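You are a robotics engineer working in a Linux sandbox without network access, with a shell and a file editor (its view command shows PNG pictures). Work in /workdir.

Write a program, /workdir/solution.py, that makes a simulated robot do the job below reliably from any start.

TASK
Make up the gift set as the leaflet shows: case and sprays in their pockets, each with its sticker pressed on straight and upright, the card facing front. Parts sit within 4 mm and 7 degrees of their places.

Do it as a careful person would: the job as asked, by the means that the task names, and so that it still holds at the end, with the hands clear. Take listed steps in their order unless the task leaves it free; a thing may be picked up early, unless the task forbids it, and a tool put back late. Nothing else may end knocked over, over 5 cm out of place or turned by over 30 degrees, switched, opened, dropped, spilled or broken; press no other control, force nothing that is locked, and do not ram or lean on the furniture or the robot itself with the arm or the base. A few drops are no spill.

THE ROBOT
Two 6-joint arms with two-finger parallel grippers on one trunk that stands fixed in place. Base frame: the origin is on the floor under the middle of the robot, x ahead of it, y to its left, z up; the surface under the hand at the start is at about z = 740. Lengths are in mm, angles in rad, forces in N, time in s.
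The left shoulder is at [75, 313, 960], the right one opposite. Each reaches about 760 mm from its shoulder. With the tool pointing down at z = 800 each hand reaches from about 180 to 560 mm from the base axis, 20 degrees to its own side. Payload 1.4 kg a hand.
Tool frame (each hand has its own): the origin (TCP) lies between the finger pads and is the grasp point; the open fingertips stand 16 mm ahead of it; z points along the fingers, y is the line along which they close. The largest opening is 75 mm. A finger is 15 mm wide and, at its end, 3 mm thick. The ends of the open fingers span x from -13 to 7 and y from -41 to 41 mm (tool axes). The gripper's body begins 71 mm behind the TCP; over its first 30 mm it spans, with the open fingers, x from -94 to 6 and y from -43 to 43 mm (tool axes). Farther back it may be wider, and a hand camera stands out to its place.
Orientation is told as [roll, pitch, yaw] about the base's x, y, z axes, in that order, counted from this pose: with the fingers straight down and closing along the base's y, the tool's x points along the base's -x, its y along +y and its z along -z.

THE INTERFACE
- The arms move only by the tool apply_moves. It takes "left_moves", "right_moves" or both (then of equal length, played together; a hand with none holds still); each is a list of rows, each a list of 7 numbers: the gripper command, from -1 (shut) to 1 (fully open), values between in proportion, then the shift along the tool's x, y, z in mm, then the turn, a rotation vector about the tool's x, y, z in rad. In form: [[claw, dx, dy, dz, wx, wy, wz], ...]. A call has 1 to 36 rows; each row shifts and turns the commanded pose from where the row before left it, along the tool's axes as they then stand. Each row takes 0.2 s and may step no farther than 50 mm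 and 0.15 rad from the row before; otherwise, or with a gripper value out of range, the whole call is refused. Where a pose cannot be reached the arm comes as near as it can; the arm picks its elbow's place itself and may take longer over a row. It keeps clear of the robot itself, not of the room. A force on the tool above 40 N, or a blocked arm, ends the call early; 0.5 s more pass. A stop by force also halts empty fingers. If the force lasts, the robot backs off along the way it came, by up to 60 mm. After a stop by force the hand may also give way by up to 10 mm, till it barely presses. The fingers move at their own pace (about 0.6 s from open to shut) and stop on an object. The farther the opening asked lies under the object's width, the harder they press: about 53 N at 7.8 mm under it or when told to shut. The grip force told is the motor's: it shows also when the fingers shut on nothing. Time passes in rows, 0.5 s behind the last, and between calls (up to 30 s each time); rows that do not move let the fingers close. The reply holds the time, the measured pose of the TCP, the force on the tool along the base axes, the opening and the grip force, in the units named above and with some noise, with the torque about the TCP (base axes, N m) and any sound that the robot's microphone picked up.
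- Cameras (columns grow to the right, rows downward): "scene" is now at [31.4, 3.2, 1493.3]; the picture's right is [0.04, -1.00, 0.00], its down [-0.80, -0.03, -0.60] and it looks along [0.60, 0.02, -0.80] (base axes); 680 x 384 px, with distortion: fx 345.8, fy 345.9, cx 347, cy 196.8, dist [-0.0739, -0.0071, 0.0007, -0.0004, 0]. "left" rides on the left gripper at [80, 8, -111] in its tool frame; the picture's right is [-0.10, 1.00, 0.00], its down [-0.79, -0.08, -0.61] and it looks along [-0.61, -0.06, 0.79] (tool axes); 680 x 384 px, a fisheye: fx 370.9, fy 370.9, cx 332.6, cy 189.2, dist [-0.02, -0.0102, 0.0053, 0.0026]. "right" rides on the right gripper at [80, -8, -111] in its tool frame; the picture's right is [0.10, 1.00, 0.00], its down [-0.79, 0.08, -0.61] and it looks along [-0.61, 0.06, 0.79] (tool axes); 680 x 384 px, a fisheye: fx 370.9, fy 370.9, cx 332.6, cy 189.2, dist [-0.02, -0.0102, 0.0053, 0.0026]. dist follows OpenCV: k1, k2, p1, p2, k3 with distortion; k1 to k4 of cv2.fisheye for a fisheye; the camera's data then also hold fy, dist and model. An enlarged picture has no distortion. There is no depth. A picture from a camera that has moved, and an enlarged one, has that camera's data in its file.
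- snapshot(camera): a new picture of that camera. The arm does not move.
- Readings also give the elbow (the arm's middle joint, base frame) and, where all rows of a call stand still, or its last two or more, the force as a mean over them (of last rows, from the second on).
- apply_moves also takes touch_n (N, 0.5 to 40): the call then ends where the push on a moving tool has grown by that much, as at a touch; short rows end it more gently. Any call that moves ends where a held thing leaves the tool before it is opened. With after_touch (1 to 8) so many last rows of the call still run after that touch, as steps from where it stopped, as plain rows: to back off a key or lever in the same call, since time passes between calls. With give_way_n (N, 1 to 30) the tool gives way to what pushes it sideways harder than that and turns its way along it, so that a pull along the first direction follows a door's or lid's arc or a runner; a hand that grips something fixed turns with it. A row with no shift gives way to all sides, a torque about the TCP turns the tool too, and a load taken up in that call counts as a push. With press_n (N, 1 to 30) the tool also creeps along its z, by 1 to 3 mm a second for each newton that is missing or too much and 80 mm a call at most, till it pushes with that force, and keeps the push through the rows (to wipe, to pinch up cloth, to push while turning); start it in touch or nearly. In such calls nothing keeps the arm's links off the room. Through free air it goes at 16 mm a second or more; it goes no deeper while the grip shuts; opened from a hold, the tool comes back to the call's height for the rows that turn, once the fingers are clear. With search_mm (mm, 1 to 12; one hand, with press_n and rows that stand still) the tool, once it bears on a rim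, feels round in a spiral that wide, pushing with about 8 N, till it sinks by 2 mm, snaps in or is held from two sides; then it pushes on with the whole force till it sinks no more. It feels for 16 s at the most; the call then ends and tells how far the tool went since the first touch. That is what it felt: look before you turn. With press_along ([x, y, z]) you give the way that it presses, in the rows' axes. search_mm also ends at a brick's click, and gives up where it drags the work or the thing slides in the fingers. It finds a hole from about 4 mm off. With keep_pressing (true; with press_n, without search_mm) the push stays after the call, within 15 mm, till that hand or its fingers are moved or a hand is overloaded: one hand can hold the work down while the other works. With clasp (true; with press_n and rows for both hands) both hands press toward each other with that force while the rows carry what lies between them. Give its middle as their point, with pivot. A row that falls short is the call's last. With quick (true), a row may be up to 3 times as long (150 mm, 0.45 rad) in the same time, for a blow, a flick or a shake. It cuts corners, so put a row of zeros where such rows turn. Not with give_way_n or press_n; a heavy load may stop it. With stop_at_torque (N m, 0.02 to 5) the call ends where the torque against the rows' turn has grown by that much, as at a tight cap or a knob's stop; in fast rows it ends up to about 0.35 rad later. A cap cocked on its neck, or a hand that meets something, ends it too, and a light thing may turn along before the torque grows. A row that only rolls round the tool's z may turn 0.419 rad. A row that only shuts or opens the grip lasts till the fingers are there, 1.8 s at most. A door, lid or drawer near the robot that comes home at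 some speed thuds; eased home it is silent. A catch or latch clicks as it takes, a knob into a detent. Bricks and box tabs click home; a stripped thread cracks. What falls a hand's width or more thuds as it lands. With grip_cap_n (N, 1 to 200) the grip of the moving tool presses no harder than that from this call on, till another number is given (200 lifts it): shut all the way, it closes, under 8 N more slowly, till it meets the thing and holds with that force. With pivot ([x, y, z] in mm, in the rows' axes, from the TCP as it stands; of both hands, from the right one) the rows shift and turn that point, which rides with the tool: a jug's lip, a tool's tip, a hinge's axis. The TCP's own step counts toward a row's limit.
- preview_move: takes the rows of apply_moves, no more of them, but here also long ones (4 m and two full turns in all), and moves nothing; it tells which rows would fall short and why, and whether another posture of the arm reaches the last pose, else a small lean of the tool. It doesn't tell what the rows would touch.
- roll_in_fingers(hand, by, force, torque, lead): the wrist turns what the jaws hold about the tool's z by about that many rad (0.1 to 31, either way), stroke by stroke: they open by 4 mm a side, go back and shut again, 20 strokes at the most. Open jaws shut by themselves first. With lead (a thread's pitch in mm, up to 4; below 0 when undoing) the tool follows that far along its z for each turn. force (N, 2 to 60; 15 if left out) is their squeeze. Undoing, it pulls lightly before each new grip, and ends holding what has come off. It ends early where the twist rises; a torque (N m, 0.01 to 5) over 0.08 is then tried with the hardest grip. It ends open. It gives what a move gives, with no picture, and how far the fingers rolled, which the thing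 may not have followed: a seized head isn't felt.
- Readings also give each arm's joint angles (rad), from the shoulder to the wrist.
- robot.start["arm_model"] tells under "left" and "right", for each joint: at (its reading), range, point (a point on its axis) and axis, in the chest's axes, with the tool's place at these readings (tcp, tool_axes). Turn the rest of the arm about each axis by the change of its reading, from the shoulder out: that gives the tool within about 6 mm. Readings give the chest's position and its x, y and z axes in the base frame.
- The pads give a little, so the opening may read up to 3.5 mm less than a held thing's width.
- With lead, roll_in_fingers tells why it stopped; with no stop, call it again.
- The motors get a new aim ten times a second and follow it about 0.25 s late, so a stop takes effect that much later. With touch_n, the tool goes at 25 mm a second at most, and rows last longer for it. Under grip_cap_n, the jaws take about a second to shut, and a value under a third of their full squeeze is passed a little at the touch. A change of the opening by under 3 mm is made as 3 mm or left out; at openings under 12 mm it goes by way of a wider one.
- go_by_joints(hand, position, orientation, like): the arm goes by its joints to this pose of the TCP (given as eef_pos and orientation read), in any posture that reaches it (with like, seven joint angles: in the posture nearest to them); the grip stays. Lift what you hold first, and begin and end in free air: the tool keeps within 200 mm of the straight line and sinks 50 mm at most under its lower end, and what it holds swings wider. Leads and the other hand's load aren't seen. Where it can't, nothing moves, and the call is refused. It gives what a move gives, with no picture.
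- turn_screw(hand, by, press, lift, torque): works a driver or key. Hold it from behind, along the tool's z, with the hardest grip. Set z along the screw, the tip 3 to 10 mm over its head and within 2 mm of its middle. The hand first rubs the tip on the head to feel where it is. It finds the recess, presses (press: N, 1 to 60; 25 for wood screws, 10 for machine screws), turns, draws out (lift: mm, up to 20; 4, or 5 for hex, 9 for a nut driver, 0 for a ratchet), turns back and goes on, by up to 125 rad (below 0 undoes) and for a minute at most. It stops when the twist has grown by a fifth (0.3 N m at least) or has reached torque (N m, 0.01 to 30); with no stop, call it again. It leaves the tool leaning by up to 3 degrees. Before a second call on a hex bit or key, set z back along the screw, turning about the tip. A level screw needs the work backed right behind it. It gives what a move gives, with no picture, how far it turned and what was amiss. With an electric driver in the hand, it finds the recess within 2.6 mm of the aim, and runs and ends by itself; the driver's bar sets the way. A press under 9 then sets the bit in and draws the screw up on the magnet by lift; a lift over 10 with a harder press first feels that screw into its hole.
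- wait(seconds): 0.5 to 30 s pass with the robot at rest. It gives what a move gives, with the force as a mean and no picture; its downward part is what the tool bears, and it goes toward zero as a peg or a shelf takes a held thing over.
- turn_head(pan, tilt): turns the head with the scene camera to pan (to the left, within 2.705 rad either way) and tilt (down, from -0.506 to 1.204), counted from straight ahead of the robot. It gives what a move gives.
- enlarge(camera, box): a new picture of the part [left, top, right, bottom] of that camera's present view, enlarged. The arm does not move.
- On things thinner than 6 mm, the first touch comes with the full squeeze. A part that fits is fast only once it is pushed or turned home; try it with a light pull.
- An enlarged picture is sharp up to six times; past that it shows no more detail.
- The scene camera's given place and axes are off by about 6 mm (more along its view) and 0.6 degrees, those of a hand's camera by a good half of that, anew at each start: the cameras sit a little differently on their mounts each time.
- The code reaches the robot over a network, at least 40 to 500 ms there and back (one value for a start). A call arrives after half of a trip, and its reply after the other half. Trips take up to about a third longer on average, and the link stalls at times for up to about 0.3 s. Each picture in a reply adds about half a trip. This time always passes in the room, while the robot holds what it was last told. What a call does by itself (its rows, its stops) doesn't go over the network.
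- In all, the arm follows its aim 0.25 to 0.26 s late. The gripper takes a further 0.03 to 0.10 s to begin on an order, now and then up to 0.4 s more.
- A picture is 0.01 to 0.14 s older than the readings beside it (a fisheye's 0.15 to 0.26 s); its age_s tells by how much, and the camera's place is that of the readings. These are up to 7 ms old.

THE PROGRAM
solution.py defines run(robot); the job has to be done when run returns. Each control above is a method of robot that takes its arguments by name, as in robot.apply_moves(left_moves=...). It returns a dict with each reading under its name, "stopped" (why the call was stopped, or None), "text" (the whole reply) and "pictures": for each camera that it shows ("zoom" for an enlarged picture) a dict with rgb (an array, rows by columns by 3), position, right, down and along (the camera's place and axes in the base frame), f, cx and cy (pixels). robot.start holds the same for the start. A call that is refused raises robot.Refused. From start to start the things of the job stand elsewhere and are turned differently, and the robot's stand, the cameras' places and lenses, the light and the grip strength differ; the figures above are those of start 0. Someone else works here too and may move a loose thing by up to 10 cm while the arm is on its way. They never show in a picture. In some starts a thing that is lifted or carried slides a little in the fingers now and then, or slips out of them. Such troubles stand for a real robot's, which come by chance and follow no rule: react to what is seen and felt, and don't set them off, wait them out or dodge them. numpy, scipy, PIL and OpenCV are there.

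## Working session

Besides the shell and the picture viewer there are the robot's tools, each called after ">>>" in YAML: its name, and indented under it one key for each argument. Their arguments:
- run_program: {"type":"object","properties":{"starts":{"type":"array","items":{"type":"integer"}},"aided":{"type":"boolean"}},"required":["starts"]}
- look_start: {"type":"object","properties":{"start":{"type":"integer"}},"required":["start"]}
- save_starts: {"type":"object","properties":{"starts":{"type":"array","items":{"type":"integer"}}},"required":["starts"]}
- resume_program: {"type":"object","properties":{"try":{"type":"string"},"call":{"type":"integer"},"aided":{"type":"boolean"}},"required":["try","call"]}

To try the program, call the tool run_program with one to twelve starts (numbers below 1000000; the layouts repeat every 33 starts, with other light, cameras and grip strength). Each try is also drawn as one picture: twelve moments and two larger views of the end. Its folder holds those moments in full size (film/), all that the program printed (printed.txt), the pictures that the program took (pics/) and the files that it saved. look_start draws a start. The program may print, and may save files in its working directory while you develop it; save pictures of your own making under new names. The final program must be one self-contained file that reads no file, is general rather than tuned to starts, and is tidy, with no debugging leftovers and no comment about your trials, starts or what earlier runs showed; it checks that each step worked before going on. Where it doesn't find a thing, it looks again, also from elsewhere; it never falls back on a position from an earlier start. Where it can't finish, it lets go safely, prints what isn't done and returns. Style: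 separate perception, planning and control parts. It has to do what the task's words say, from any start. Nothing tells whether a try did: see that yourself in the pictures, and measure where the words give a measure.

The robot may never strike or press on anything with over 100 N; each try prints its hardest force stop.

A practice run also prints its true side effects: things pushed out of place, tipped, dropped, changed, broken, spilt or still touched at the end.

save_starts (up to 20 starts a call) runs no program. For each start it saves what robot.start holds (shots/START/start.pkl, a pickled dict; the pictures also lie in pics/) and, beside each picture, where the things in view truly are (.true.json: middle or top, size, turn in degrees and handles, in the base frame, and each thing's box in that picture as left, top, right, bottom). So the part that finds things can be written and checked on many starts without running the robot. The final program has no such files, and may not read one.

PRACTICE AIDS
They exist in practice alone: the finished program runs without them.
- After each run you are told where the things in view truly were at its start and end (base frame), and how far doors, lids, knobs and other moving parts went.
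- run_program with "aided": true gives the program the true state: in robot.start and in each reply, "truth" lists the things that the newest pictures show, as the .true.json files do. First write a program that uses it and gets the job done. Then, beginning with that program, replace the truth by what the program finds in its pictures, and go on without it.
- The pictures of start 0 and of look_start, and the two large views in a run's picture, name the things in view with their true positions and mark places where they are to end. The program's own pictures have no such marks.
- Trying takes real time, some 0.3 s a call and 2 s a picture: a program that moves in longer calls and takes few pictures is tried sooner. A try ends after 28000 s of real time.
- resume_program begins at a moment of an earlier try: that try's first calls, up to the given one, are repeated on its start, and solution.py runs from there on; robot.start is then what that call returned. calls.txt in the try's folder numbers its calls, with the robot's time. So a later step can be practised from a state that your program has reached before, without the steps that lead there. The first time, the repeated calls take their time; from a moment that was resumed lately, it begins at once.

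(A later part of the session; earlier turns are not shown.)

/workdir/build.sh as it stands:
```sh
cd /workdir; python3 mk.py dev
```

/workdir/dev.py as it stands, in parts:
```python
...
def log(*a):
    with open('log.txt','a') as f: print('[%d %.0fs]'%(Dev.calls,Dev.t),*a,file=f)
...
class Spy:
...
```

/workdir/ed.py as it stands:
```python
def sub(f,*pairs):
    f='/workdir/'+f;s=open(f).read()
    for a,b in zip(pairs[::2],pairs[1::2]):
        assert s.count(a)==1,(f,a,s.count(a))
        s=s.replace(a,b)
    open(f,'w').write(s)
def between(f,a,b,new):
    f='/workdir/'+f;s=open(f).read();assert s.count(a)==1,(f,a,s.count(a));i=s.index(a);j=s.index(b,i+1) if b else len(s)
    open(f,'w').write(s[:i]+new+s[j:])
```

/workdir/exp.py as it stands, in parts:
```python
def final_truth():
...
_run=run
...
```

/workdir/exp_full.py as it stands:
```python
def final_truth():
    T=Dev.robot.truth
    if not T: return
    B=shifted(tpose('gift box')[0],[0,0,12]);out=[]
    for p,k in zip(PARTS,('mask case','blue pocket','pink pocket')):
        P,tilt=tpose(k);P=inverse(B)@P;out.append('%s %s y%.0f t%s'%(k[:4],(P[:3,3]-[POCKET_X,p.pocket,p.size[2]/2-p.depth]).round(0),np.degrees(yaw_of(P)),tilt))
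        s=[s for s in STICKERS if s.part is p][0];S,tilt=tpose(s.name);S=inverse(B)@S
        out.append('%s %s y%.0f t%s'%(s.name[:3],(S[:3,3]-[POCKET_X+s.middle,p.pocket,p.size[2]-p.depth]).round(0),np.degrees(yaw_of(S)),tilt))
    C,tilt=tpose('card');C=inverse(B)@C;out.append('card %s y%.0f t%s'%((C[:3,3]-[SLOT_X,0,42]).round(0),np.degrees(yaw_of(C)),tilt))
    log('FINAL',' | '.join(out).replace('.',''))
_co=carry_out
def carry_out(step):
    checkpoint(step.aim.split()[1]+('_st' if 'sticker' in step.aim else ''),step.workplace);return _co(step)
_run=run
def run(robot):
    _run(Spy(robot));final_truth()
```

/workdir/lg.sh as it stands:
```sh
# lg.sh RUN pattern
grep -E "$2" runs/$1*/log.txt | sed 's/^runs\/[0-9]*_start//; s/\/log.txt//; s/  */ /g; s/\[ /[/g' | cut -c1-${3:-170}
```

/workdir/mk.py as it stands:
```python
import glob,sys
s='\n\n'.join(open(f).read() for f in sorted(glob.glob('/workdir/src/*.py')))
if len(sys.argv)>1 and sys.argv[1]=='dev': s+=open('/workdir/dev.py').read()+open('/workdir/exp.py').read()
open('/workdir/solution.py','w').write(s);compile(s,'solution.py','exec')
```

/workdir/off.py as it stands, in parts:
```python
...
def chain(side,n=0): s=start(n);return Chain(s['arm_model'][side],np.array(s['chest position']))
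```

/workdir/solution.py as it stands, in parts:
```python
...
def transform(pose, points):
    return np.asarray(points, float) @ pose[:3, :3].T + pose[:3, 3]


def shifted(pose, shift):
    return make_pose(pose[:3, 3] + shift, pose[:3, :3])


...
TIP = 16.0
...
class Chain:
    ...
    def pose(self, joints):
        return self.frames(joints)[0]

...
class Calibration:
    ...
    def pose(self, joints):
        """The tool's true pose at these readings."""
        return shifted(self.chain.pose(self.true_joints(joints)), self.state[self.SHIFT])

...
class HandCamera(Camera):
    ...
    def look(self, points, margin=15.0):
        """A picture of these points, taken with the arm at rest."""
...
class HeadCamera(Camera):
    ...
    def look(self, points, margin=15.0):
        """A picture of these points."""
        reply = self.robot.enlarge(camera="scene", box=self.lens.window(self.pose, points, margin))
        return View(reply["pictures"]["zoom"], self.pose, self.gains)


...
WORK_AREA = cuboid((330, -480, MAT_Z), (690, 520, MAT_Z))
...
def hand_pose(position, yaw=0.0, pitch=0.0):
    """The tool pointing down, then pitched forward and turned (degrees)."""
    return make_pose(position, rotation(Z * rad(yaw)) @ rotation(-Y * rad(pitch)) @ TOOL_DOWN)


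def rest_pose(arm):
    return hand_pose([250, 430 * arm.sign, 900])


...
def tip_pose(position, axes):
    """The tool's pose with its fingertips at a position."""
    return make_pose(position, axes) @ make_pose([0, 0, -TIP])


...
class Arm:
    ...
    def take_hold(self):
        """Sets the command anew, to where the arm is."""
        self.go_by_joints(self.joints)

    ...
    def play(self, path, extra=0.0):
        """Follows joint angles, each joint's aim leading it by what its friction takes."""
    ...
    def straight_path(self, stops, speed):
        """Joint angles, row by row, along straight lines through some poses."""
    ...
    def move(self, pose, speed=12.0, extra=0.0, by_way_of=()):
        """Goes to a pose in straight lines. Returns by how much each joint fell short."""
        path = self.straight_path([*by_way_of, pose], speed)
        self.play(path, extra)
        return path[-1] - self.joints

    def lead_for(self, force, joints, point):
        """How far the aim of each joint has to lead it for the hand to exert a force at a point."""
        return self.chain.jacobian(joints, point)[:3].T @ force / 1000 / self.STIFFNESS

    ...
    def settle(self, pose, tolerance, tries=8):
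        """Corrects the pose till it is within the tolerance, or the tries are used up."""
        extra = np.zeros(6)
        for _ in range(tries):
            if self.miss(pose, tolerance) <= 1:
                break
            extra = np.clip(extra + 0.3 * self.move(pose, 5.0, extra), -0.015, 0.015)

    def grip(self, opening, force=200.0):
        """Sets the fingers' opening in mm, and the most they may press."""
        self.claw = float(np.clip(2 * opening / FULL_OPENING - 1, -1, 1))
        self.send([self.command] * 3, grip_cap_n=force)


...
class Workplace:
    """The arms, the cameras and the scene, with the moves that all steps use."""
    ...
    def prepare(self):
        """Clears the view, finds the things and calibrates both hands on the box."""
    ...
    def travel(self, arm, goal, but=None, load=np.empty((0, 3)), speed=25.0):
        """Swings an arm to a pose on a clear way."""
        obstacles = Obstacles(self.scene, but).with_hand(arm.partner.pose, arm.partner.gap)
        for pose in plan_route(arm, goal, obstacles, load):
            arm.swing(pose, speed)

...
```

```bash
cd /workdir && cat src/70_job.py src/90_run.py; sed -n 1,128p src/60_plan.py
```

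```text
# ---------------------------------------------------------------------------
# Control: the two hands at work
# ---------------------------------------------------------------------------

def attempt(action, recovery, tries):
    """Does something, and after a trouble recovers and does it again."""
    for left in reversed(range(tries)):
        try:
            return action()
        except Trouble:
            if not left:
                raise
            recovery()


class Workplace:
    """The arms, the cameras and the scene, with the moves that all steps use."""

    def __init__(self, robot):
        self.left, self.right = Arm(robot, "left"), Arm(robot, "right")
        self.left.partner, self.right.partner = self.right, self.left
        self.cameras = {arm: HandCamera(robot, arm) for arm in (self.left, self.right)}
        self.head = HeadCamera(robot)
        self.scene = Scene(self.head)

    def prepare(self):
        """Clears the view, finds the things and calibrates both hands on the box."""
        for arm, camera in self.cameras.items():
            arm.go_by_joints(arm.chain.solve(rest_pose(arm)))
            arm.grip(FULL_OPENING)
            if not camera.find_mount():
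                arm.swing(shifted(rest_pose(arm), [60, -60 * arm.sign, -30]))
                camera.find_mount()
        self.find_box()
        for part in PARTS:
            self.scene.search_part(part, self.head)
        for sticker in STICKERS:
            self.scene.search_sticker(sticker, self.head)
        self.scene.search_card(self.head)
        for arm in self.cameras:
            self.calibrate(arm)
            self.rest(arm)

    def find_box(self):
        """Looks for the box, with the head turned another way each time it is not seen."""
        for pan, tilt in [(0.0, 0.95), (0.3, 0.85), (-0.3, 0.85), (0.0, 1.1)]:
            self.head.turn(pan, tilt)
            if self.scene.find_box():
                return
        raise Trouble("the gift box was not found")

    def calibrate(self, arm):
        """Lets a hand's camera see the box from several sides."""
        sightings = 0
        for pose in sighting_poses(self.scene, arm):
            with suppress(Trouble):
                self.travel(arm, pose)
                sightings += self.sight_box(arm)
            if sightings == 3:
                break
        if not sightings:
            raise Trouble(f"the {arm.side} hand's camera does not see the gift box")

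    def sight_box(self, arm, *in_the_way):
        """Sets a hand's calibration right by a picture of the box. Returns whether it could."""
        view = self.look(self.cameras[arm], self.scene.box_outline(), 10)
        return self.scene.sight_box(self.cameras[arm], view, *in_the_way)

    def watch_from_side(self, arm, aside=0.0):
        """Places a hand so that its camera sees what the other one does over the box."""
        pose = watching_pose(self.scene, arm, aside)
        if arm.miss(pose, (5, 5, 5)) > 5:
            self.travel(arm, pose)
            arm.grip(FULL_OPENING)
            self.sight_box(arm)
            self.sight_box(arm)

    def look(self, camera, points, margin=15.0):
        """A picture in which the hands and the parts that are in the way are marked."""
        view = camera.look(points, margin)
        self.scene.hide_nearer(view, np.mean(points, 0))
        for arm in self.cameras:
            if self.cameras[arm] is not camera:
                for body in hand_bodies(arm.gap):
                    view.hide(transform(arm.pose, body))
        return view

    def survey(self):
        """Clears the head's view and sets its camera right by the box."""
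        for arm in self.cameras:
            self.rest(arm)
        if not self.scene.align_head():
            self.find_box()

    def travel(self, arm, goal, but=None, load=np.empty((0, 3)), speed=25.0):
        """Swings an arm to a pose on a clear way."""
        obstacles = Obstacles(self.scene, but).with_hand(arm.partner.pose, arm.partner.gap)
        for pose in plan_route(arm, goal, obstacles, load):
            arm.swing(pose, speed)

    def rest(self, arm):
        if norm(arm.pose[:3, 3] - rest_pose(arm)[:3, 3]) > 30:
            self.travel(arm, rest_pose(arm))
            arm.take_hold()

    def back_off(self, arm, distance=45.0, speed=12.0):
        """Draws a hand back along its fingers."""
        arm.move(arm.pose @ make_pose([0, 0, -distance]), speed)

    def draw_back(self):
        """Draws both hands away from the work."""
        for arm in (self.right, self.left):
            if norm(arm.pose[:3, 3] - rest_pose(arm)[:3, 3]) > 30:
                self.back_off(arm, 30)

    def search(self, search, what, viewpoints):
        """Runs a search with the head's camera, and then with a hand's from several places."""
        for arm in self.cameras:
            self.rest(arm)
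        if search(self.head):
            return
        for x, y in viewpoints:
            arm = self.left if y >= 0 else self.right
            middle = transform(self.scene.box, [x, y, 0])
            self.rest(arm.partner)
            self.travel(arm, within_reach(arm, hand_pose([min(middle[0] - 40, 450), middle[1], 930], 0, 15)))
            if search(self.cameras[arm], middle + cuboid((-130, -130, 0), (130, 130, 0))):
                return
        raise Trouble(f"the {what} was not found")


# ---------------------------------------------------------------------------
# Control: the steps of the leaflet
# ---------------------------------------------------------------------------

class PartStep:
    """Puts a part into its pocket: with the left hand, or with the right one where that does not reach."""

    def __init__(self, workplace, part):
        self.workplace, self.part = workplace, part
        self.scene, self.arm = workplace.scene, workplace.left
        self.aim = f"the {part.name} in its pocket"
        self.held = self.origin = None

    @property
    def camera(self):
        return self.workplace.cameras[self.arm]

    @property
    def place(self):
        return self.scene.places[self.part.name]

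    def do(self):
        trouble = Trouble(f"the {self.part.name} does not go into its pocket")
        for _ in range(10):
            if self.part.name not in self.scene.places:
                self.workplace.search(partial(self.scene.search_part, self.part), self.part.name,
                                      [(0, 280), (0, 0), (0, 420), (-150, 200)])
            try:
                if self.scene.is_seated(self.part) and self.is_right_way_round():
                    return
                transfer = self.approach()
                self.pick(transfer)
                self.put(transfer.goal)
                self.check(transfer)
            except Trouble as error:
                trouble = error
                self.recover()
        raise trouble

    def is_right_way_round(self):
        right = self.workplace.right
        self.workplace.watch_from_side(right, -self.part.pocket)
        view = self.workplace.look(self.workplace.cameras[right], self.scene.outline(self.part))
        if self.part is CASE:
            self.scene.orient_case(view)
        else:
            self.scene.orient_spray(self.part, view)
        return self.scene.is_seated(self.part)

    def is_done(self):
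        return self.scene.confirm_seated(self.part)

    def give_up(self):
        if self.held is not None:
            self.recover()

    def place_partner(self, *poses):
        """Has the other hand watch the work at some poses from its side, or rest if the work is over there."""
        partner = self.arm.partner
        aside = max(partner.sign * (inverse(self.scene.box) @ pose)[1, 3] for pose in poses)
        if aside > BOX_SIZE[1] / 2 + 25:
            self.workplace.rest(partner)
        else:
            self.workplace.watch_from_side(partner, aside)

    def side_view(self, points):
        return self.workplace.look(self.workplace.cameras[self.arm.partner], points)

    def refit(self):
        """Looks at the lying part again. Returns whether it is where it was thought to be."""
        before = self.place
        views = [self.camera.look(self.scene.outline(self.part), 12)]
        if self.scene.over_box(before):
            views.append(self.side_view(self.scene.outline(self.part)))
        if not self.scene.accept(self.part, self.scene.fit_part(self.part, views, before)):
            area = before[:3, 3] + cuboid((-150, -150, 0), (150, 150, 0))
            if not self.scene.search_part(self.part, self.camera, area):
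                raise Trouble(f"the {self.part.name} is no longer where it was")
        twist = difference(self.place, before)
        return norm(twist[:3]) < 12 and norm(twist[3:]) < rad(8)

    def approach(self):
        """Brings the open fingers around the part, following it if it is moved. Returns the plan."""
        for _ in range(4):
            transfer = TransferPlanner(self.scene, self.part).plan([self.workplace.left, self.workplace.right])
            self.arm = transfer.arm
            self.place_partner(self.place, transfer.goal)
            self.workplace.travel(self.arm, self.place @ transfer.grasp @ HOVER)
            self.arm.grip(transfer.opening)
            if not self.refit():
                continue
            self.arm.move(self.place @ transfer.grasp @ CLOSE_BY)
            if self.refit():
                self.arm.move(self.place @ transfer.grasp, 8.0)
                self.arm.settle(self.place @ transfer.grasp, (2.5, 2.0, 1.5), 4)
                if self.arm.miss(self.place @ transfer.grasp, (4.0, 3.0, 3.0)) < 1.5:
                    return transfer
            self.workplace.back_off(self.arm)
        raise Trouble(f"the fingers do not get around the {self.part.name}")

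    def is_gripped(self):
        return abs(self.arm.gap - self.part.size[1] + 1) < 4

    def pick(self, transfer):
        """Shuts the fingers on the part and lifts it."""
        self.arm.grip(0)
        if not self.is_gripped():
            raise Trouble(f"the fingers missed the {self.part.name}")
        self.origin = self.arm.pose
        self.held = inverse(transfer.grasp)
        self.held[[0, 2], 3] = (inverse(self.arm.pose) @ self.place)[[0, 2], 3]
        del self.scene.places[self.part.name]
        self.arm.move(shifted(self.arm.pose, [0, 0, 40]), 8.0)
        self.look_at_load()

    def look_at_load(self, with_box=False):
        """Finds how the part sits in the fingers now, and, over the box, how the hand stands."""
        outline = self.scene.outline(self.part, self.arm.pose @ self.held)
        views = [self.camera.look(outline, 45 if with_box else 15)]
        if with_box:
            sighted = self.scene.sight_box(self.camera, views[0], outline)
            if not (sighted or self.workplace.sight_box(self.arm.partner)):
                raise Trouble("the gift box is no longer where it was")
            views.append(self.side_view(outline))
        for shift, turn in [(3.0, 4.0), (10.0, 15.0)]:
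            freedom = freedom_of((shift, 0.5, shift), (0.3, turn, 0.3), self.arm.pose[:3, :3])
            fit = fit_outline(views, self.part.pieces, self.arm.pose @ squared(self.held), freedom)
            if trusted(fit, 0.5) and self.is_gripped():
                self.held = inverse(self.arm.pose) @ fit.pose
                return
        raise Trouble(f"the {self.part.name} is not seen in the fingers")

    def tool_for(self, goal, height):
        """The tool's pose with the part so high above a goal."""
        return shifted(goal, [0, 0, height]) @ inverse(self.held)

    def put(self, goal):
        """Sets the part down, and lets go once it is all the way down."""
        in_box = self.scene.ground(goal[:3, 3]) == BOX_Z
        rim = self.part.depth if in_box else 0.0
        load = transform(self.held, part_points(self.part))
        self.workplace.travel(self.arm, self.tool_for(goal, rim + 28), self.part, load, 18.0)
        self.place_partner(goal)
        for _ in range(4):
            self.look_at_load(in_box)
            self.arm.move(self.tool_for(goal, rim + 8), 8.0)
            self.look_at_load(in_box)
            if in_box:
                self.arm.move(self.tool_for(goal, rim + 4), 5.0)
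                self.arm.settle(self.tool_for(goal, rim + 4), (1.0, 1.0, 3.0))
            self.arm.move(self.tool_for(goal, -4), 4.0)
            if self.arm.pose[2, 3] - self.tool_for(goal, 0)[2, 3] < 3.5:
                self.scene.places[self.part.name] = self.scene.levelled(self.part, goal)
                self.let_go()
                return
            self.arm.move(self.tool_for(goal, rim + 20), 8.0)
        raise Trouble(f"the {self.part.name} does not go down")

    def let_go(self):
        self.arm.grip(self.part.size[1] + 12)
        self.held = None
        self.workplace.back_off(self.arm, 30)

    def check(self, transfer):
        """Looks at the part where it was put. One that was left to tip over has to be searched for."""
        if transfer.goal[2, 2] < 0.95:
            self.workplace.rest(self.arm)
            del self.scene.places[self.part.name]
            return
        self.arm.move(transfer.goal @ transfer.grasp @ HOVER)
        self.arm.grip(FULL_OPENING)
        if self.scene.is_seated(self.part):
            self.workplace.sight_box(self.arm)
        self.refit()

    def recover(self):
        """Takes a part that is still held back to where it came from, frees the hand and looks around."""
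        with suppress(Trouble):
            self.workplace.back_off(self.arm.partner, 50)
            self.workplace.rest(self.arm.partner)
        if self.held is not None and self.is_gripped():
            load = transform(self.held, part_points(self.part))
            self.arm.move(shifted(self.arm.pose, [0, 0, 20]))
            self.workplace.travel(self.arm, shifted(self.origin, [0, 0, 40]), self.part, load, 18.0)
            self.arm.move(self.origin, 5.0)
        with suppress(Trouble):
            self.let_go()
        self.scene.places.pop(self.part.name, None)
        self.workplace.survey()
# ---------------------------------------------------------------------------
# The job
# ---------------------------------------------------------------------------

def carry_out(step):
    """Does a step. If that fails, for whatever reason, says why and frees the hands. Returns whether it worked."""
    try:
        step.do()
    except Exception as error:
        print(f"Gave up on '{step.aim}': {error}.")
        with suppress(Trouble):
            step.give_up()
        return False
    return True


def run(robot):
    """Does the steps in the leaflet's order, then looks the set over and says what is not done."""
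    workplace = Workplace(robot)
    steps = [*(PartStep(workplace, part) for part in PARTS),
             *(StickerStep(workplace, sticker) for sticker in STICKERS),
             CardStep(workplace)]
    try:
        workplace.prepare()
        worked = [step for step in steps if carry_out(step)]
        workplace.survey()
        steps = [step for step in steps if not (step in worked and step.is_done())]
    except Exception as error:
        print(f"Stopped: {error}.")
    for step in steps:
        print(f"Not done: {step.aim}.")
    if not steps:
        print("The gift set is made up.")
# ---------------------------------------------------------------------------
# Planning: keeping clear of things
# ---------------------------------------------------------------------------

def hand_pose(position, yaw=0.0, pitch=0.0):
    """The tool pointing down, then pitched forward and turned (degrees)."""
    return make_pose(position, rotation(Z * rad(yaw)) @ rotation(-Y * rad(pitch)) @ TOOL_DOWN)


def rest_pose(arm):
    return hand_pose([250, 430 * arm.sign, 900])


def within_reach(arm, pose):
    """The pose, shifted towards the arm's own side as far as it takes to bring it into easy reach."""
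    poses = (shifted(pose, Y * arm.sign * aside) for aside in range(0, 201, 20))
    return next((pose for pose in poses if strain(arm, [pose]) < 0.5), pose)


def sighting_poses(scene, arm):
    """Poses from which a hand's camera sees the box from different sides."""
    for x, y, z, yaw, pitch in [(-100, 55, 128, -20, 5), (-60, 35, 98, 0, 25), (-90, 0, 130, 25, 15),
                                (-80, 60, 140, -50, 20)]:
        yield within_reach(arm, scene.box @ hand_pose([x, y * arm.sign, z], yaw * arm.sign, pitch))


def watching_pose(scene, arm, aside):
    """A pose from which a hand's camera sees the box from its own side, clear of work so far to that side."""
    position = [-45, (215 + max(aside, 0)) * arm.sign, 130]
    square, oblique = (scene.box @ hand_pose(position, -yaw * arm.sign, 45) for yaw in (85, 70))
    return square if strain(arm, [square]) < 1.2 else oblique


def fill(bodies):
    """Points all over some convex bodies."""
    points = []
    for corners in bodies:
        for first, second in combinations(corners, 2):
            points.append(np.linspace(first, second, 2 + int(norm(second - first) / 7)))
    points = np.vstack(bodies + points)
    return points[np.unique((points / [6, 3, 6]).round(), axis=0, return_index=True)[1]]


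@lru_cache(maxsize=None)
def hand_points(gap):
    return fill(hand_bodies(gap))


def part_points(part):
    return fill([cuboid(*corners) for corners in part_blocks(part)])


class Obstacles:
    """The things of a scene as blocks, but for one that is being handled."""

    def __init__(self, scene, but=None):
        self.blocks = []
        self.add(np.eye(4), (0, -900, 0), (1000, 900, TABLE_Z))
        self.add(np.eye(4), (WORK_HIGH[0], -900, 0), (1000, 900, 1100))
        middle, half = np.array(MAT_MIDDLE), np.array(MAT_SIZE) / 2
        self.add(scene.box, (*(middle - half), -50), (*(middle + half), MAT_Z - BOX_Z))
        half = np.array(BOX_SIZE) / 2
        self.add(scene.box, (*-half, -50), (*half, 0))
        for corner in half * [[1, 1], [1, -1], [-1, 1], [-1, -1]]:
            self.add(scene.box, (*(corner - 20), -50), (*(corner + 20), -7))
        for part in PARTS:
            if part is not but and part.name in scene.places:
                for low, high in part_blocks(part):
                    self.add(scene.places[part.name], low, high)
        for sticker in STICKERS:
            if sticker is not but and sticker.name in scene.places:
                near = -sticker.size[0] / 2
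                self.add(scene.places[sticker.name], (near, -40, -70), (near + 90, 40, 0))
        if scene.card is not None and but != "card":
            self.add(scene.card, (-6, -CARD_WIDTH / 2, 0), (6, CARD_WIDTH / 2, CARD_HEIGHT))
            self.add(scene.card, (-14, -92, 0), (14, 92, BAR_TOP_Z - BAR_FLOOR_Z))

    def with_hand(self, pose, gap):
        """The same obstacles, with a hand at this pose among them."""
        for body in hand_bodies(gap):
            self.add(pose, body.min(0), body.max(0))
        return self

    def add(self, pose, low, high):
        self.blocks.append((inverse(pose @ make_pose(np.add(low, high) / 2)), np.subtract(high, low) / 2))

    def clearance(self, points, poses):
        """The least distance from the blocks that some points have at any of the poses."""
        least = np.inf
        for pose in poses:
            for frame, half in self.blocks:
                beyond = np.abs(transform(frame @ pose, points)) - half
                least = min(least, (norm(np.maximum(beyond, 0), axis=1) + np.minimum(beyond.max(1), 0)).min())
        return least


def strain(arm, poses, least_leeway=0.05):
    """A cost for being stretched or near a joint's stop at the worst of some poses."""
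    worst = 0.0
    for pose in poses:
        joints = arm.calibration.reach(pose)
        if joints is None or arm.chain.leeway(joints) < least_leeway:
            return np.inf
        worst = max(worst, 3 * ramp(joints[2], 1.0, 0.4) ** 2 + 2 * ramp(arm.chain.leeway(joints), 0.2, 0.05))
    return worst


def plan_route(arm, goal, obstacles, load=np.empty((0, 3))):
    """Poses through which the arm can swing to a goal, with its hand and load clear of things."""
    points = np.vstack([hand_points(5 * round(arm.gap / 5)), load])
    begin = arm.pose
    room = min(14.0, obstacles.clearance(points, [begin, goal]) - 2)
    routes = [[]]
    for rise in (20, 45, 80, 130):
        for back in (0, -rise):
            above = [shifted(pose, [back, 0, rise]) for pose in (begin, goal)]
            routes += [above[:1], above[1:], above]
    routes += [[*route, rest_pose(arm)] for route in ([], [shifted(begin, [0, 0, 45])])]
    for route in routes:
        stops = [arm.joints] + [arm.calibration.reach(pose) for pose in route + [goal]]
        if all(joints is not None for joints in stops):
            way = (np.linspace(first, second, 2 + int(np.abs(second - first).max() / 0.05))
                   for first, second in zip(stops, stops[1:]))
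            poses = (arm.calibration.pose(joints) for leg in way for joints in leg)
            if all(obstacles.clearance(points, [pose]) >= room for pose in poses):
                return route + [goal]
    raise Trouble(f"the {arm.side} hand has no clear way")
```

```bash
cd /workdir && grep -n "def tip_pose" -A6 src/*.py && sed -n 1,60p dev.py && cat > exp_shift.py <<'E'

def drag(robot,goal=-100):
    W=Workplace(robot);W.prepare();a=W.left
    def s_now():
        W.head.look(WORK_AREA,0);t=robot.truth['navy sticker'];return t['centre'][1]+260,t
    p=W.scene.box@tip_pose([52,126,-12],hand_pose(np.zeros(3),-80,25)[:3,:3])
    W.travel(a,shifted(p,Z*60));a.grip(0);a.move(p,6.);a.settle(p,(2,2,2))
    f=2.;s0=last=s_now()[0]
    for i in range(40):
        s,t=s_now();log('DRAG',f,s,t['centre'],t['yaw'],a.force,a.pose[:3,3])
        if s<goal+4: break
        if s>last-2: f+=2
        last=s
        path=a.straight_path([shifted(p,Y*(s-s0-12))],6.)
        lead=a.lead_for(np.array([0,-f,0.]),path[-1],transform(a.chain.pose(path[-1]),Z*TIP))
        a.play(path+path[-1:]*2,lead)
    a.move(shifted(a.pose,[0,10,10]),5.);a.move(shifted(a.pose,Z*70),10.);W.travel(a,rest_pose(a));a.take_hold()
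    log('DRAGGED',s_now(),robot.truth.get('gift box'));robot.wait(seconds=1.)
    pictures={c:robot.snapshot(camera=c)['pictures'][c] for c in ('scene','left','right')}
    r=robot.wait(seconds=.5)
    robot.start={**robot.start,**r,'pictures':pictures}
def run(robot):
    robot=Spy(robot);drag(robot);_run(robot);final_truth()
E
cat exp_full.py exp_shift.py > exp.py; sh build.sh; python3 lint.py solution.py | tail -5
```

```text
src/62_plan_sticker.py:10:def tip_pose(position, axes):
src/62_plan_sticker.py-11-    """The tool's pose with its fingertips at a position."""
src/62_plan_sticker.py-12-    return make_pose(position, axes) @ make_pose([0, 0, -TIP])
src/62_plan_sticker.py-13-
src/62_plan_sticker.py-14-
src/62_plan_sticker.py-15-def pinch_pose(position, skew, pitch=PINCH_PITCH):
src/62_plan_sticker.py-16-    """The tool reaching forward and a little down, with one finger above the other, and from the right by a skew."""
# ---- dev hooks (not part of the final program)
import pickle,os,time,sys
np.set_printoptions(precision=2,suppress=True,linewidth=200)
class Dev: n=0;calls=0;t=0;robot=None;tag=''
def log(*a):
    with open('log.txt','a') as f: print('[%d %.0fs]'%(Dev.calls,Dev.t),*a,file=f)
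def fmt(T): return '%s rpy%s'%(T[:3,3].round(1),np.degrees(Rotation.from_matrix(T[:3,:3]).as_euler('xyz')).round(1))
def tw(e): return '%s %sdeg'%(e[:3].round(1),np.degrees(e[3:]).round(1))
class Spy:
    def __init__(s,r): s._r=r;s.start=r.start;s.Refused=r.Refused;Dev.robot=s;s.truth={}
    def __getattr__(s,k):
        def f(**kw):
            Dev.calls+=1;r=getattr(s._r,k)(**kw);Dev.t=r.get('time_s',Dev.t);s.last=r
            for t in r.get('truth') or []: s.truth[t['name']]=t
            if r.get('stopped'): log('STOPPED',k,r['stopped'])
            extra=[l for l in r['text'].split('\n') if not l.startswith(('left_','right_','chest','head pan','time_s')) and 'joints allow' not in l and 'times; it has' not in l and l!='taken']
            if extra: log('TEXT',extra)
            return r
        return f
_vi=View.__init__
def _view_init(s,p,pose,gains=None):
    _vi(s,p,pose,gains);Dev.n+=1;s.n=Dev.n
    cv2.imwrite('v%03d.png'%Dev.n,np.asarray(p['rgb'])[...,::-1])
    
    pickle.dump(dict(f=p['f'],cx=p['cx'],cy=p['cy'],pose=pose,gains=gains,truth=dict(Dev.robot.truth)),open('v%03d.pkl'%Dev.n,'wb'))
View.__init__=_view_init
_fo=fit_outline
def fit_outline(views,pieces,pose,freedom,spacing=2.0,floor=-np.inf):
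    F=_fo(views,pieces,pose,freedom,spacing,floor);Dev.k=getattr(Dev,'k',0)+1
    if sys._getframe(2).f_code.co_name=='<genexpr>': Dev.k-=1;return F
    log(' fit',Dev.k,sys._getframe(1).f_code.co_name,'v',[v.n for v in views],'sup %.2f seen %.2f'%(F.support,F.seen),'d',tw(difference(F.pose,pose)),'->',fmt(F.pose))
    pickle.dump(dict(views=[(v.n,v.pose,v.hidden) for v in views],pieces=[(p.corners,getattr(p.test,'__name__',''),p.solid) for p in pieces],pose=pose,freedom=freedom,spacing=spacing,floor=floor,fit=tuple(F)),open('f%03d.pkl'%Dev.k,'wb'))
    return F
class _P(pickle.Pickler):
    def persistent_id(s,o):
        for i,t in enumerate(PARTS+STICKERS):
            if o is t: return 'T:%d'%i
        return 'robot' if isinstance(o,Spy) else ('G:'+o.__name__ if (isinstance(o,type) or callable(o)) and getattr(o,'__name__',None) in globals() and globals()[o.__name__] is o and getattr(o,'__module__','')==__name__ else None)
class _U(pickle.Unpickler):
    def persistent_load(s,i): return Dev.robot if i=='robot' else (PARTS+STICKERS)[int(i[2:])] if i[0]=='T' else globals()[i[2:]]
def checkpoint(name,obj):
    _P(open('cp_%s.pkl'%name,'wb')).dump((Dev.calls,obj));log('CHECKPOINT',name,'call',Dev.calls)
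def restore(run,name):
    Dev.calls,obj=_U(open('/workdir/runs/%s/cp_%s.pkl'%(run,name),'rb')).load();return obj
_move=Arm.move
def _move2(s,pose,speed=12.0,extra=0.0,by_way_of=()):
    p0=s.pose;r=_move(s,pose,speed,extra,by_way_of);by=sys._getframe(1).f_code.co_name
    with open('moves.txt','a') as f: print(Dev.calls,s.side[0],by,'to',pose[:3,3].round(1),'len %.1f'%norm(pose[:3,3]-p0[:3,3]),'err',tw(difference(s.pose,pose)),'F',s.force,'gap',s.gap,file=f)
    return r
Arm.move=_move2

_ti=Trouble.__init__
def _t_init(s,*a): _ti(s,*a);sys._getframe(1).f_code.co_name!='do' and log('TROUBLE',*a)
Trouble.__init__=_t_init
def tpose(name):
    t=[v for k,v in Dev.robot.truth.items() if name in k]
    if not t: return np.eye(4),0
    t=t[0];return flat_pose(t['centre'],rad(t['yaw']+90))@make_pose([0,7.5*('spray' in t['name']),0]),t['tilt']
def vs(W,name,pose):
    """believed pose against truth, both in the box frame"""
long lines [2416, 2425, 2431, 2432, 2438, 2440, 2448, 2462, 2477, 2481, 2482, 2494, 2503, 2514, 2520, 2527, 2529, 2530]
trailing ws [2424, 2500]
3+ blanks []
no 2 blanks [2404, 2405, 2407, 2408, 2409, 2421, 2428, 2434, 2439, 2441, 2443, 2446, 2453, 2455, 2459, 2465, 2477, 2480, 2486, 2492, 2497, 2500, 2506, 2509, 2512, 2518, 2522, 2533, 2536, 2539, 2559]
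2561 lines
```

>>> run_program:
  starts: [20164,20169,20179]
  aided: true

```text
start 20164: the program crashed; ended at 84 s after 66 calls; force stops 0; side effects: none; picture: runs/099_start20164/film.png
truly, at the start (base frame, mm): yellow mask case middle [490.0, 142.0, 759.0], turned -88.0 degrees; pink pocket spray middle [479.0, 334.0, 765.0], turned 9.0 degrees; blue pocket spray middle [496.0, 219.0, 765.0], turned -86.0 degrees; navy sticker middle [556.0, -310.0, 814.0], turned -90.0 degrees; green sticker middle [543.0, -370.0, 814.0], turned -90.0 degrees; orange sticker middle [543.0, -250.0, 814.0], turned -90.0 degrees; yellow greeting card middle [627.0, 240.0, 811.0], turned -90.0 degrees; pen pot middle [-15.0, 580.0, 799.0], turned 180.0 degrees; sticker peel block middle [572.0, -310.0, 781.0], turned -90.0 degrees
truly, at the end (base frame, mm): yellow mask case middle [490.0, 140.0, 759.0], turned -88.0 degrees; pink pocket spray middle [480.0, 332.0, 765.0], turned 9.0 degrees; blue pocket spray middle [496.0, 218.0, 765.0], turned -86.0 degrees; navy sticker middle [556.0, -312.0, 814.0], turned -90.0 degrees; green sticker middle [543.0, -372.0, 814.0], turned -90.0 degrees; orange sticker middle [543.0, -252.0, 814.0], turned -90.0 degrees; yellow greeting card middle [627.0, 238.0, 811.0], turned -90.0 degrees; gift set board middle [545.0, -47.0, 753.0], turned -90.0 degrees; gift box middle [500.0, -48.0, 760.0], turned -90.0 degrees; gift set leaflet middle [807.0, -83.0, 873.0], turned -89.0 degrees; sticker peel block middle [572.0, -312.0, 781.0], turned -90.0 degrees
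Traceback (most recent call last):
  File "solution.py", line 2560, in run
    robot=Spy(robot);drag(robot);_run(robot);final_truth()
                     ~~~~^^^^^^^
  File "solution.py", line 2553, in drag
    a.play(path+path[-1:]*2,lead)
    ~~~~~~^^^^^^^^^^^^^^^^^^^^^^^
  File "solution.py", line 2487, in _play2
    j0=s.joints;_play(s,path,extra);e=difference(s.read_pose,s.chain.pose(path[-1]))
                ~~~~~^^^^^^^^^^^^^^
  File "solution.py", line 1576, in play
    self.send(commands)
    ~~~~~~~~~^^^^^^^^^^
  File "solution.py", line 2493, in _send2
    _send(s,commands,**o);r=Dev.robot.last
    ~~~~~^^^^^^^^^^^^^^^^
  File "solution.py", line 1567, in send
    raise Trouble(f"the {self.side} arm was stopped: {reply['stopped'] or 'it cannot go there'}")
<run_path>.Trouble: the left arm was stopped: stopped in row 3 (left hand): the arm was blocked (hand on something outside); the commanded pose is now the measured one

start 20169: the program crashed; ended at 75 s after 64 calls; force stops 0; side effects: gift box is still touched; picture: runs/099_start20169/film.png
truly, at the start (base frame, mm): yellow mask case middle [490.0, 142.0, 759.0], turned -88.0 degrees; pink pocket spray middle [499.0, 297.0, 765.0], turned -95.0 degrees; blue pocket spray middle [496.0, 219.0, 765.0], turned -86.0 degrees; navy sticker middle [556.0, -310.0, 814.0], turned -90.0 degrees; green sticker middle [543.0, -370.0, 814.0], turned -90.0 degrees; orange sticker middle [543.0, -250.0, 814.0], turned -90.0 degrees; yellow greeting card middle [628.0, 240.0, 811.0], turned -90.0 degrees; pen pot middle [-15.0, 580.0, 799.0], turned 180.0 degrees; sticker peel block middle [572.0, -310.0, 781.0], turned -90.0 degrees; marker pen middle [-70.0, 710.0, 759.0],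 turned -172.0 degrees
truly, at the end (base frame, mm): yellow mask case middle [488.0, 100.0, 759.0], turned -88.0 degrees; pink pocket spray middle [497.0, 255.0, 765.0], turned -95.0 degrees; blue pocket spray middle [494.0, 177.0, 765.0], turned -86.0 degrees; navy sticker middle [555.0, -352.0, 814.0], turned -90.0 degrees; green sticker middle [542.0, -412.0, 814.0], turned -90.0 degrees; orange sticker middle [542.0, -292.0, 814.0], turned -90.0 degrees; yellow greeting card middle [624.0, 198.0, 811.0], turned -90.0 degrees; gift set board middle [543.0, -87.0, 753.0], turned -90.0 degrees; gift box middle [498.0, -89.0, 761.0], turned -90.0 degrees; gift set leaflet middle [827.0, -71.0, 873.0], turned -88.0 degrees; sticker peel block middle [571.0, -352.0, 781.0], turned -90.0 degrees
Traceback (most recent call last):
  File "solution.py", line 2560, in run
    robot=Spy(robot);drag(robot);_run(robot);final_truth()
                     ~~~~^^^^^^^
  File "solution.py", line 2551, in drag
    path=a.straight_path([shifted(p,Y*(s-s0-12))],6.)
  File "solution.py", line 1596, in straight_path
    goal = self.calibration.joints_for(stop, start)
  File "solution.py", line 313, in joints_for
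    raise Trouble("a pose is out of reach")
<run_path>.Trouble: a pose is out of reach

start 20179: the program crashed; ended at 71 s after 65 calls; force stops 0; side effects: none; picture: runs/099_start20179/film.png
truly, at the start (base frame, mm): yellow mask case middle [490.0, 142.0, 759.0], turned -88.0 degrees; pink pocket spray middle [499.0, 297.0, 765.0], turned -95.0 degrees; blue pocket spray middle [496.0, 219.0, 765.0], turned -86.0 degrees; navy sticker middle [556.0, -310.0, 814.0], turned -90.0 degrees; green sticker middle [543.0, -370.0, 814.0], turned -90.0 degrees; orange sticker middle [543.0, -250.0, 814.0], turned -90.0 degrees; yellow greeting card middle [628.0, 240.0, 811.0], turned -90.0 degrees; pen pot middle [-15.0, 580.0, 799.0], turned 180.0 degrees; sticker peel block middle [572.0, -310.0, 781.0], turned -90.0 degrees
truly, at the end (base frame, mm): yellow mask case middle [492.0, 55.0, 759.0], turned -88.0 degrees; pink pocket spray middle [502.0, 210.0, 765.0], turned -95.0 degrees; blue pocket spray middle [498.0, 132.0, 765.0], turned -86.0 degrees; navy sticker middle [555.0, -398.0, 814.0], turned -90.0 degrees; green sticker middle [542.0, -458.0, 814.0], turned -90.0 degrees; orange sticker middle [543.0, -338.0, 814.0], turned -90.0 degrees; yellow greeting card middle [629.0, 152.0, 811.0], turned -90.0 degrees; gift set board middle [546.0, -133.0, 753.0], turned -90.0 degrees; gift box middle [500.0, -134.0, 760.0], turned -90.0 degrees; gift set leaflet middle [809.0, -15.0, 873.0], turned -90.0 degrees; sticker peel block middle [571.0, -398.0, 781.0], turned -90.0 degrees
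Traceback (most recent call last):
  File "solution.py", line 2560, in run
    robot=Spy(robot);drag(robot);_run(robot);final_truth()
                     ~~~~^^^^^^^
  File "solution.py", line 2554, in drag
    a.move(shifted(a.pose,[0,10,10]),5.);a.move(shifted(a.pose,Z*70),10.);W.travel(a,rest_pose(a));a.take_hold()
                                         ~~~~~~^^^^^^^^^^^^^^^^^^^^^^^^^^
  File "solution.py", line 2447, in _move2
    p0=s.pose;r=_move(s,pose,speed,extra,by_way_of);by=sys._getframe(1).f_code.co_name
                ~~~~~^^^^^^^^^^^^^^^^^^^^^^^^^^^^^^
  File "solution.py", line 1604, in move
    path = self.straight_path([*by_way_of, pose], speed)
  File "solution.py", line 1596, in straight_path
    goal = self.calibration.joints_for(stop, start)
  File "solution.py", line 313, in joints_for
    raise Trouble("a pose is out of reach")
<run_path>.Trouble: a pose is out of reach
```

```bash
cd /workdir && sh lg.sh 099 'DRAG' 200
```

```text
20164:[49 66s] DRAG 2.0 -50.0 [556.0, -310.0, 814.0] -90.0 [6.8 -0.7 -1.2] [559.67 96.8 773.09]
20164:[51 69s] DRAG 4.0 -50.0 [556.0, -310.0, 814.0] -90.0 [-6.2 8.7 1.2] [559.01 91.94 775.11]
20164:[53 71s] DRAG 6.0 -50.0 [556.0, -310.0, 814.0] -90.0 [3. 6.5 2.1] [558.43 90.8 775.12]
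20164:[55 73s] DRAG 8.0 -50.0 [556.0, -310.0, 814.0] -90.0 [-1.2 10.4 1. ] [558.41 90.03 775.15]
20164:[57 75s] DRAG 10.0 -50.0 [556.0, -310.0, 814.0] -90.0 [7.3 8.6 2.9] [558.84 89.11 775.25]
20164:[59 76s] DRAG 12.0 -50.0 [556.0, -310.0, 814.0] -90.0 [-8.9 16.1 1.3] [559.63 88.26 775.81]
20164:[61 78s] DRAG 14.0 -50.0 [556.0, -310.0, 814.0] -90.0 [-5.3 16.7 2.3] [559.31 87.2 775.86]
20164:[63 80s] DRAG 16.0 -50.0 [556.0, -310.0, 814.0] -90.0 [-9.2 19.3 1.5] [559.8 86.08 775.9 ]
20169:[48 62s] DRAG 2.0 -50.0 [556.0, -310.0, 814.0] -90.0 [5.4 -2.2 -1.5] [538.43 89.86 773.32]
20169:[50 64s] DRAG 4.0 -50.0 [556.0, -310.0, 814.0] -90.0 [-0.4 6.6 1.8] [537.8 85.88 775.31]
20169:[52 65s] DRAG 6.0 -50.0 [556.0, -310.0, 814.0] -90.0 [3.5 7.9 3.4] [538.21 85.08 775.5 ]
20169:[54 67s] DRAG 8.0 -50.0 [556.0, -310.0, 814.0] -90.0 [4.4 8.5 -0.7] [537.68 84.38 775.62]
20169:[56 69s] DRAG 10.0 -50.0 [556.0, -310.0, 814.0] -90.0 [-2.1 12. 1.6] [537.37 83.35 775.25]
20169:[58 70s] DRAG 12.0 -50.0 [556.0, -310.0, 814.0] -90.0 [-1.9 13. 2.1] [536.99 82.36 775.28]
20169:[60 72s] DRAG 14.0 -50.0 [556.0, -310.0, 814.0] -90.0 [-1.8 15.5 2.7] [536.85 81.41 775.35]
20169:[62 74s] DRAG 16.0 -51.0 [556.0, -311.0, 814.0] -90.0 [-14.7 20.4 1.5] [537.37 80.07 775.65]
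20169:[64 75s] DRAG 18.0 -92.0 [555.0, -352.0, 814.0] -90.0 [-4.1 12.6 1.5] [536.08 40.18 783.38]
20179:[46 55s] DRAG 2.0 -50.0 [556.0, -310.0, 814.0] -90.0 [-3. 0.3 1.6] [538.32 88.56 773.72]
20179:[48 57s] DRAG 4.0 -50.0 [556.0, -310.0, 814.0] -90.0 [-7.4 9.3 0.2] [538.82 81.92 775.35]
20179:[50 59s] DRAG 6.0 -50.0 [556.0, -310.0, 814.0] -90.0 [6. 5.6 4.2] [538.91 81.22 775.4 ]
20179:[52 60s] DRAG 8.0 -50.0 [556.0, -310.0, 814.0] -90.0 [4.8 7.2 2.8] [538.46 80.19 774.65]
20179:[54 62s] DRAG 10.0 -50.0 [556.0, -310.0, 814.0] -90.0 [0.2 10.7 0.2] [538.34 79.13 775.01]
20179:[56 63s] DRAG 12.0 -50.0 [556.0, -310.0, 814.0] -90.0 [5.6 11.6 2. ] [538.06 78.24 775. ]
20179:[58 64s] DRAG 14.0 -50.0 [556.0, -310.0, 814.0] -90.0 [1.1 14. 3.7] [538.38 77.01 775.16]
20179:[60 66s] DRAG 16.0 -51.0 [556.0, -311.0, 814.0] -90.0 [-5.4 18.3 2.8] [538.18 76.01 775.17]
20179:[62 67s] DRAG 18.0 -93.0 [556.0, -353.0, 814.0] -90.0 [4.8 9.5 1.9] [543.58 35.74 786.26]
20179:[64 69s] DRAG 18.0 -138.0 [555.0, -398.0, 814.0] -90.0 [-2.5 12.9 1.3] [541.36 -10.3 793.52]
```

```bash
cd /workdir && python3 - <<'E'
from ed import sub
sub('exp_shift.py',"f=2.;s0","f=10.;s0","if s<goal+4: break","if s<goal+20: break","(s-s0-12)","(s-s0-17)",
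"        a.play(path+path[-1:]*2,lead)\n","        with suppress(Trouble): a.play(path+path[-1:]*2,lead)\n",
"a.move(shifted(a.pose,[0,10,10]),5.);a.move(shifted(a.pose,Z*70),10.)","a.move(shifted(a.pose,[-5,20,25]),5.);a.move(shifted(a.pose,[-40,30,50]),10.)",
"if s>last-2: f+=2","if s>last-4: f=min(f+1.5,22)")
E
cat exp_full.py exp_shift.py > exp.py; sh build.sh
```

```text
(no output)
```

>>> run_program:
  starts: [20164,20168,20169,20179]
  aided: true

```text
start 20164: the program ran to its end; ended at 853 s after 467 calls; force stops 0; side effects: none; picture: runs/100_start20164/film.png
truly, at the start (base frame, mm): yellow mask case middle [490.0, 142.0, 759.0], turned -88.0 degrees; pink pocket spray middle [479.0, 334.0, 765.0], turned 9.0 degrees; blue pocket spray middle [496.0, 219.0, 765.0], turned -86.0 degrees; navy sticker middle [556.0, -310.0, 814.0], turned -90.0 degrees; green sticker middle [543.0, -370.0, 814.0], turned -90.0 degrees; orange sticker middle [543.0, -250.0, 814.0], turned -90.0 degrees; yellow greeting card middle [627.0, 240.0, 811.0], turned -90.0 degrees; pen pot middle [-15.0, 580.0, 799.0], turned 180.0 degrees; sticker peel block middle [572.0, -310.0, 781.0], turned -90.0 degrees
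truly, at the end (base frame, mm): yellow mask case middle [488.0, -98.0, 774.0], turned -90.0 degrees; pink pocket spray middle [489.0, -24.0, 777.0], turned -90.0 degrees; blue pocket spray middle [490.0, -187.0, 777.0], turned -90.0 degrees; navy sticker middle [489.0, -97.0, 785.0], turned -90.0 degrees; green sticker middle [468.0, -16.0, 794.0], turned -91.0 degrees; orange sticker middle [545.0, -302.0, 814.0], turned -90.0 degrees; yellow greeting card middle [563.0, -98.0, 814.0], turned -90.0 degrees; sticker peel block middle [574.0, -362.0, 781.0], turned -90.0 degrees; gift box middle [501.0, -98.0, 760.0], turned -90.0 degrees
Gave up on 'the orange sticker on the blue spray': the left hand does not reach the blue spray.
Not done: the orange sticker on the blue spray.

start 20168: the program ran to its end; ended at 891 s after 563 calls; force stops 0; side effects: none; picture: runs/100_start20168/film.png
truly, at the start (base frame, mm): yellow mask case middle [490.0, 142.0, 759.0], turned -88.0 degrees; pink pocket spray middle [503.0, 337.0, 765.0], turned 28.0 degrees; blue pocket spray middle [496.0, 219.0, 765.0], turned -86.0 degrees; navy sticker middle [556.0, -310.0, 814.0], turned -90.0 degrees; green sticker middle [543.0, -370.0, 814.0], turned -90.0 degrees; orange sticker middle [543.0, -250.0, 814.0], turned -90.0 degrees; yellow greeting card middle [627.0, 240.0, 811.0], turned -90.0 degrees; pen pot middle [-15.0, 580.0, 799.0], turned 180.0 degrees; sticker peel block middle [572.0, -310.0, 781.0], turned -90.0 degrees
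truly, at the end (base frame, mm): yellow mask case middle [487.0, -82.0, 774.0], turned -90.0 degrees; pink pocket spray middle [487.0, -6.0, 777.0], turned -90.0 degrees; blue pocket spray middle [488.0, -171.0, 777.0], turned -90.0 degrees; navy sticker middle [486.0, -83.0, 785.0], turned -90.0 degrees; green sticker middle [466.0, 1.0, 794.0], turned -90.0 degrees; orange sticker middle [467.0, -164.0, 794.0], turned -89.0 degrees; yellow greeting card middle [564.0, -82.0, 814.0], turned -90.0 degrees; sticker peel block middle [576.0, -346.0, 781.0], turned -90.0 degrees
The gift set is made up.

start 20169: the program ran to its end; ended at 784 s after 486 calls; force stops 0; side effects: none; picture: runs/100_start20169/film.png
truly, at the start (base frame, mm): yellow mask case middle [490.0, 142.0, 759.0], turned -88.0 degrees; pink pocket spray middle [499.0, 297.0, 765.0], turned -95.0 degrees; blue pocket spray middle [496.0, 219.0, 765.0], turned -86.0 degrees; navy sticker middle [556.0, -310.0, 814.0], turned -90.0 degrees; green sticker middle [543.0, -370.0, 814.0], turned -90.0 degrees; orange sticker middle [543.0, -250.0, 814.0], turned -90.0 degrees; yellow greeting card middle [628.0, 240.0, 811.0], turned -90.0 degrees; pen pot middle [-15.0, 580.0, 799.0], turned 180.0 degrees; sticker peel block middle [572.0, -310.0, 781.0], turned -90.0 degrees; marker pen middle [-70.0, 710.0, 759.0], turned -172.0 degrees
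truly, at the end (base frame, mm): yellow mask case middle [488.0, -84.0, 774.0], turned -90.0 degrees; pink pocket spray middle [488.0, -9.0, 777.0], turned -90.0 degrees; blue pocket spray middle [490.0, -173.0, 777.0], turned -90.0 degrees; navy sticker middle [488.0, -83.0, 785.0], turned -90.0 degrees; green sticker middle [466.0, -1.0, 794.0], turned -90.0 degrees; orange sticker middle [544.0, -287.0, 814.0], turned -90.0 degrees; yellow greeting card middle [564.0, -83.0, 814.0], turned -90.0 degrees; pen pot middle [-15.0, 580.0, 799.0], turned 180.0 degrees; sticker peel block middle [573.0, -347.0, 781.0], turned -90.0 degrees; gift box middle [501.0, -83.0, 760.0], turned -90.0 degrees
Gave up on 'the orange sticker on the blue spray': the left hand does not reach the blue spray.
Not done: the orange sticker on the blue spray.

start 20179: the program ran to its end; ended at 855 s after 556 calls; force stops 0; side effects: none; picture: runs/100_start20179/film.png
truly, at the start (base frame, mm): yellow mask case middle [490.0, 142.0, 759.0], turned -88.0 degrees; pink pocket spray middle [499.0, 297.0, 765.0], turned -95.0 degrees; blue pocket spray middle [496.0, 219.0, 765.0], turned -86.0 degrees; navy sticker middle [556.0, -310.0, 814.0], turned -90.0 degrees; green sticker middle [543.0, -370.0, 814.0], turned -90.0 degrees; orange sticker middle [543.0, -250.0, 814.0], turned -90.0 degrees; yellow greeting card middle [628.0, 240.0, 811.0], turned -90.0 degrees; pen pot middle [-15.0, 580.0, 799.0], turned 180.0 degrees; sticker peel block middle [572.0, -310.0, 781.0], turned -90.0 degrees
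truly, at the end (base frame, mm): yellow mask case middle [489.0, -84.0, 774.0], turned -90.0 degrees; pink pocket spray middle [490.0, -9.0, 777.0], turned -90.0 degrees; blue pocket spray middle [489.0, -174.0, 777.0], turned -90.0 degrees; navy sticker middle [488.0, -83.0, 785.0], turned -89.0 degrees; green sticker middle [468.0, -1.0, 794.0], turned -90.0 degrees; orange sticker middle [468.0, -167.0, 794.0], turned -89.0 degrees; yellow greeting card middle [563.0, -84.0, 814.0], turned -90.0 degrees; sticker peel block middle [575.0, -349.0, 781.0], turned -90.0 degrees; gift box middle [502.0, -84.0, 760.0], turned -90.0 degrees
The gift set is made up.
```

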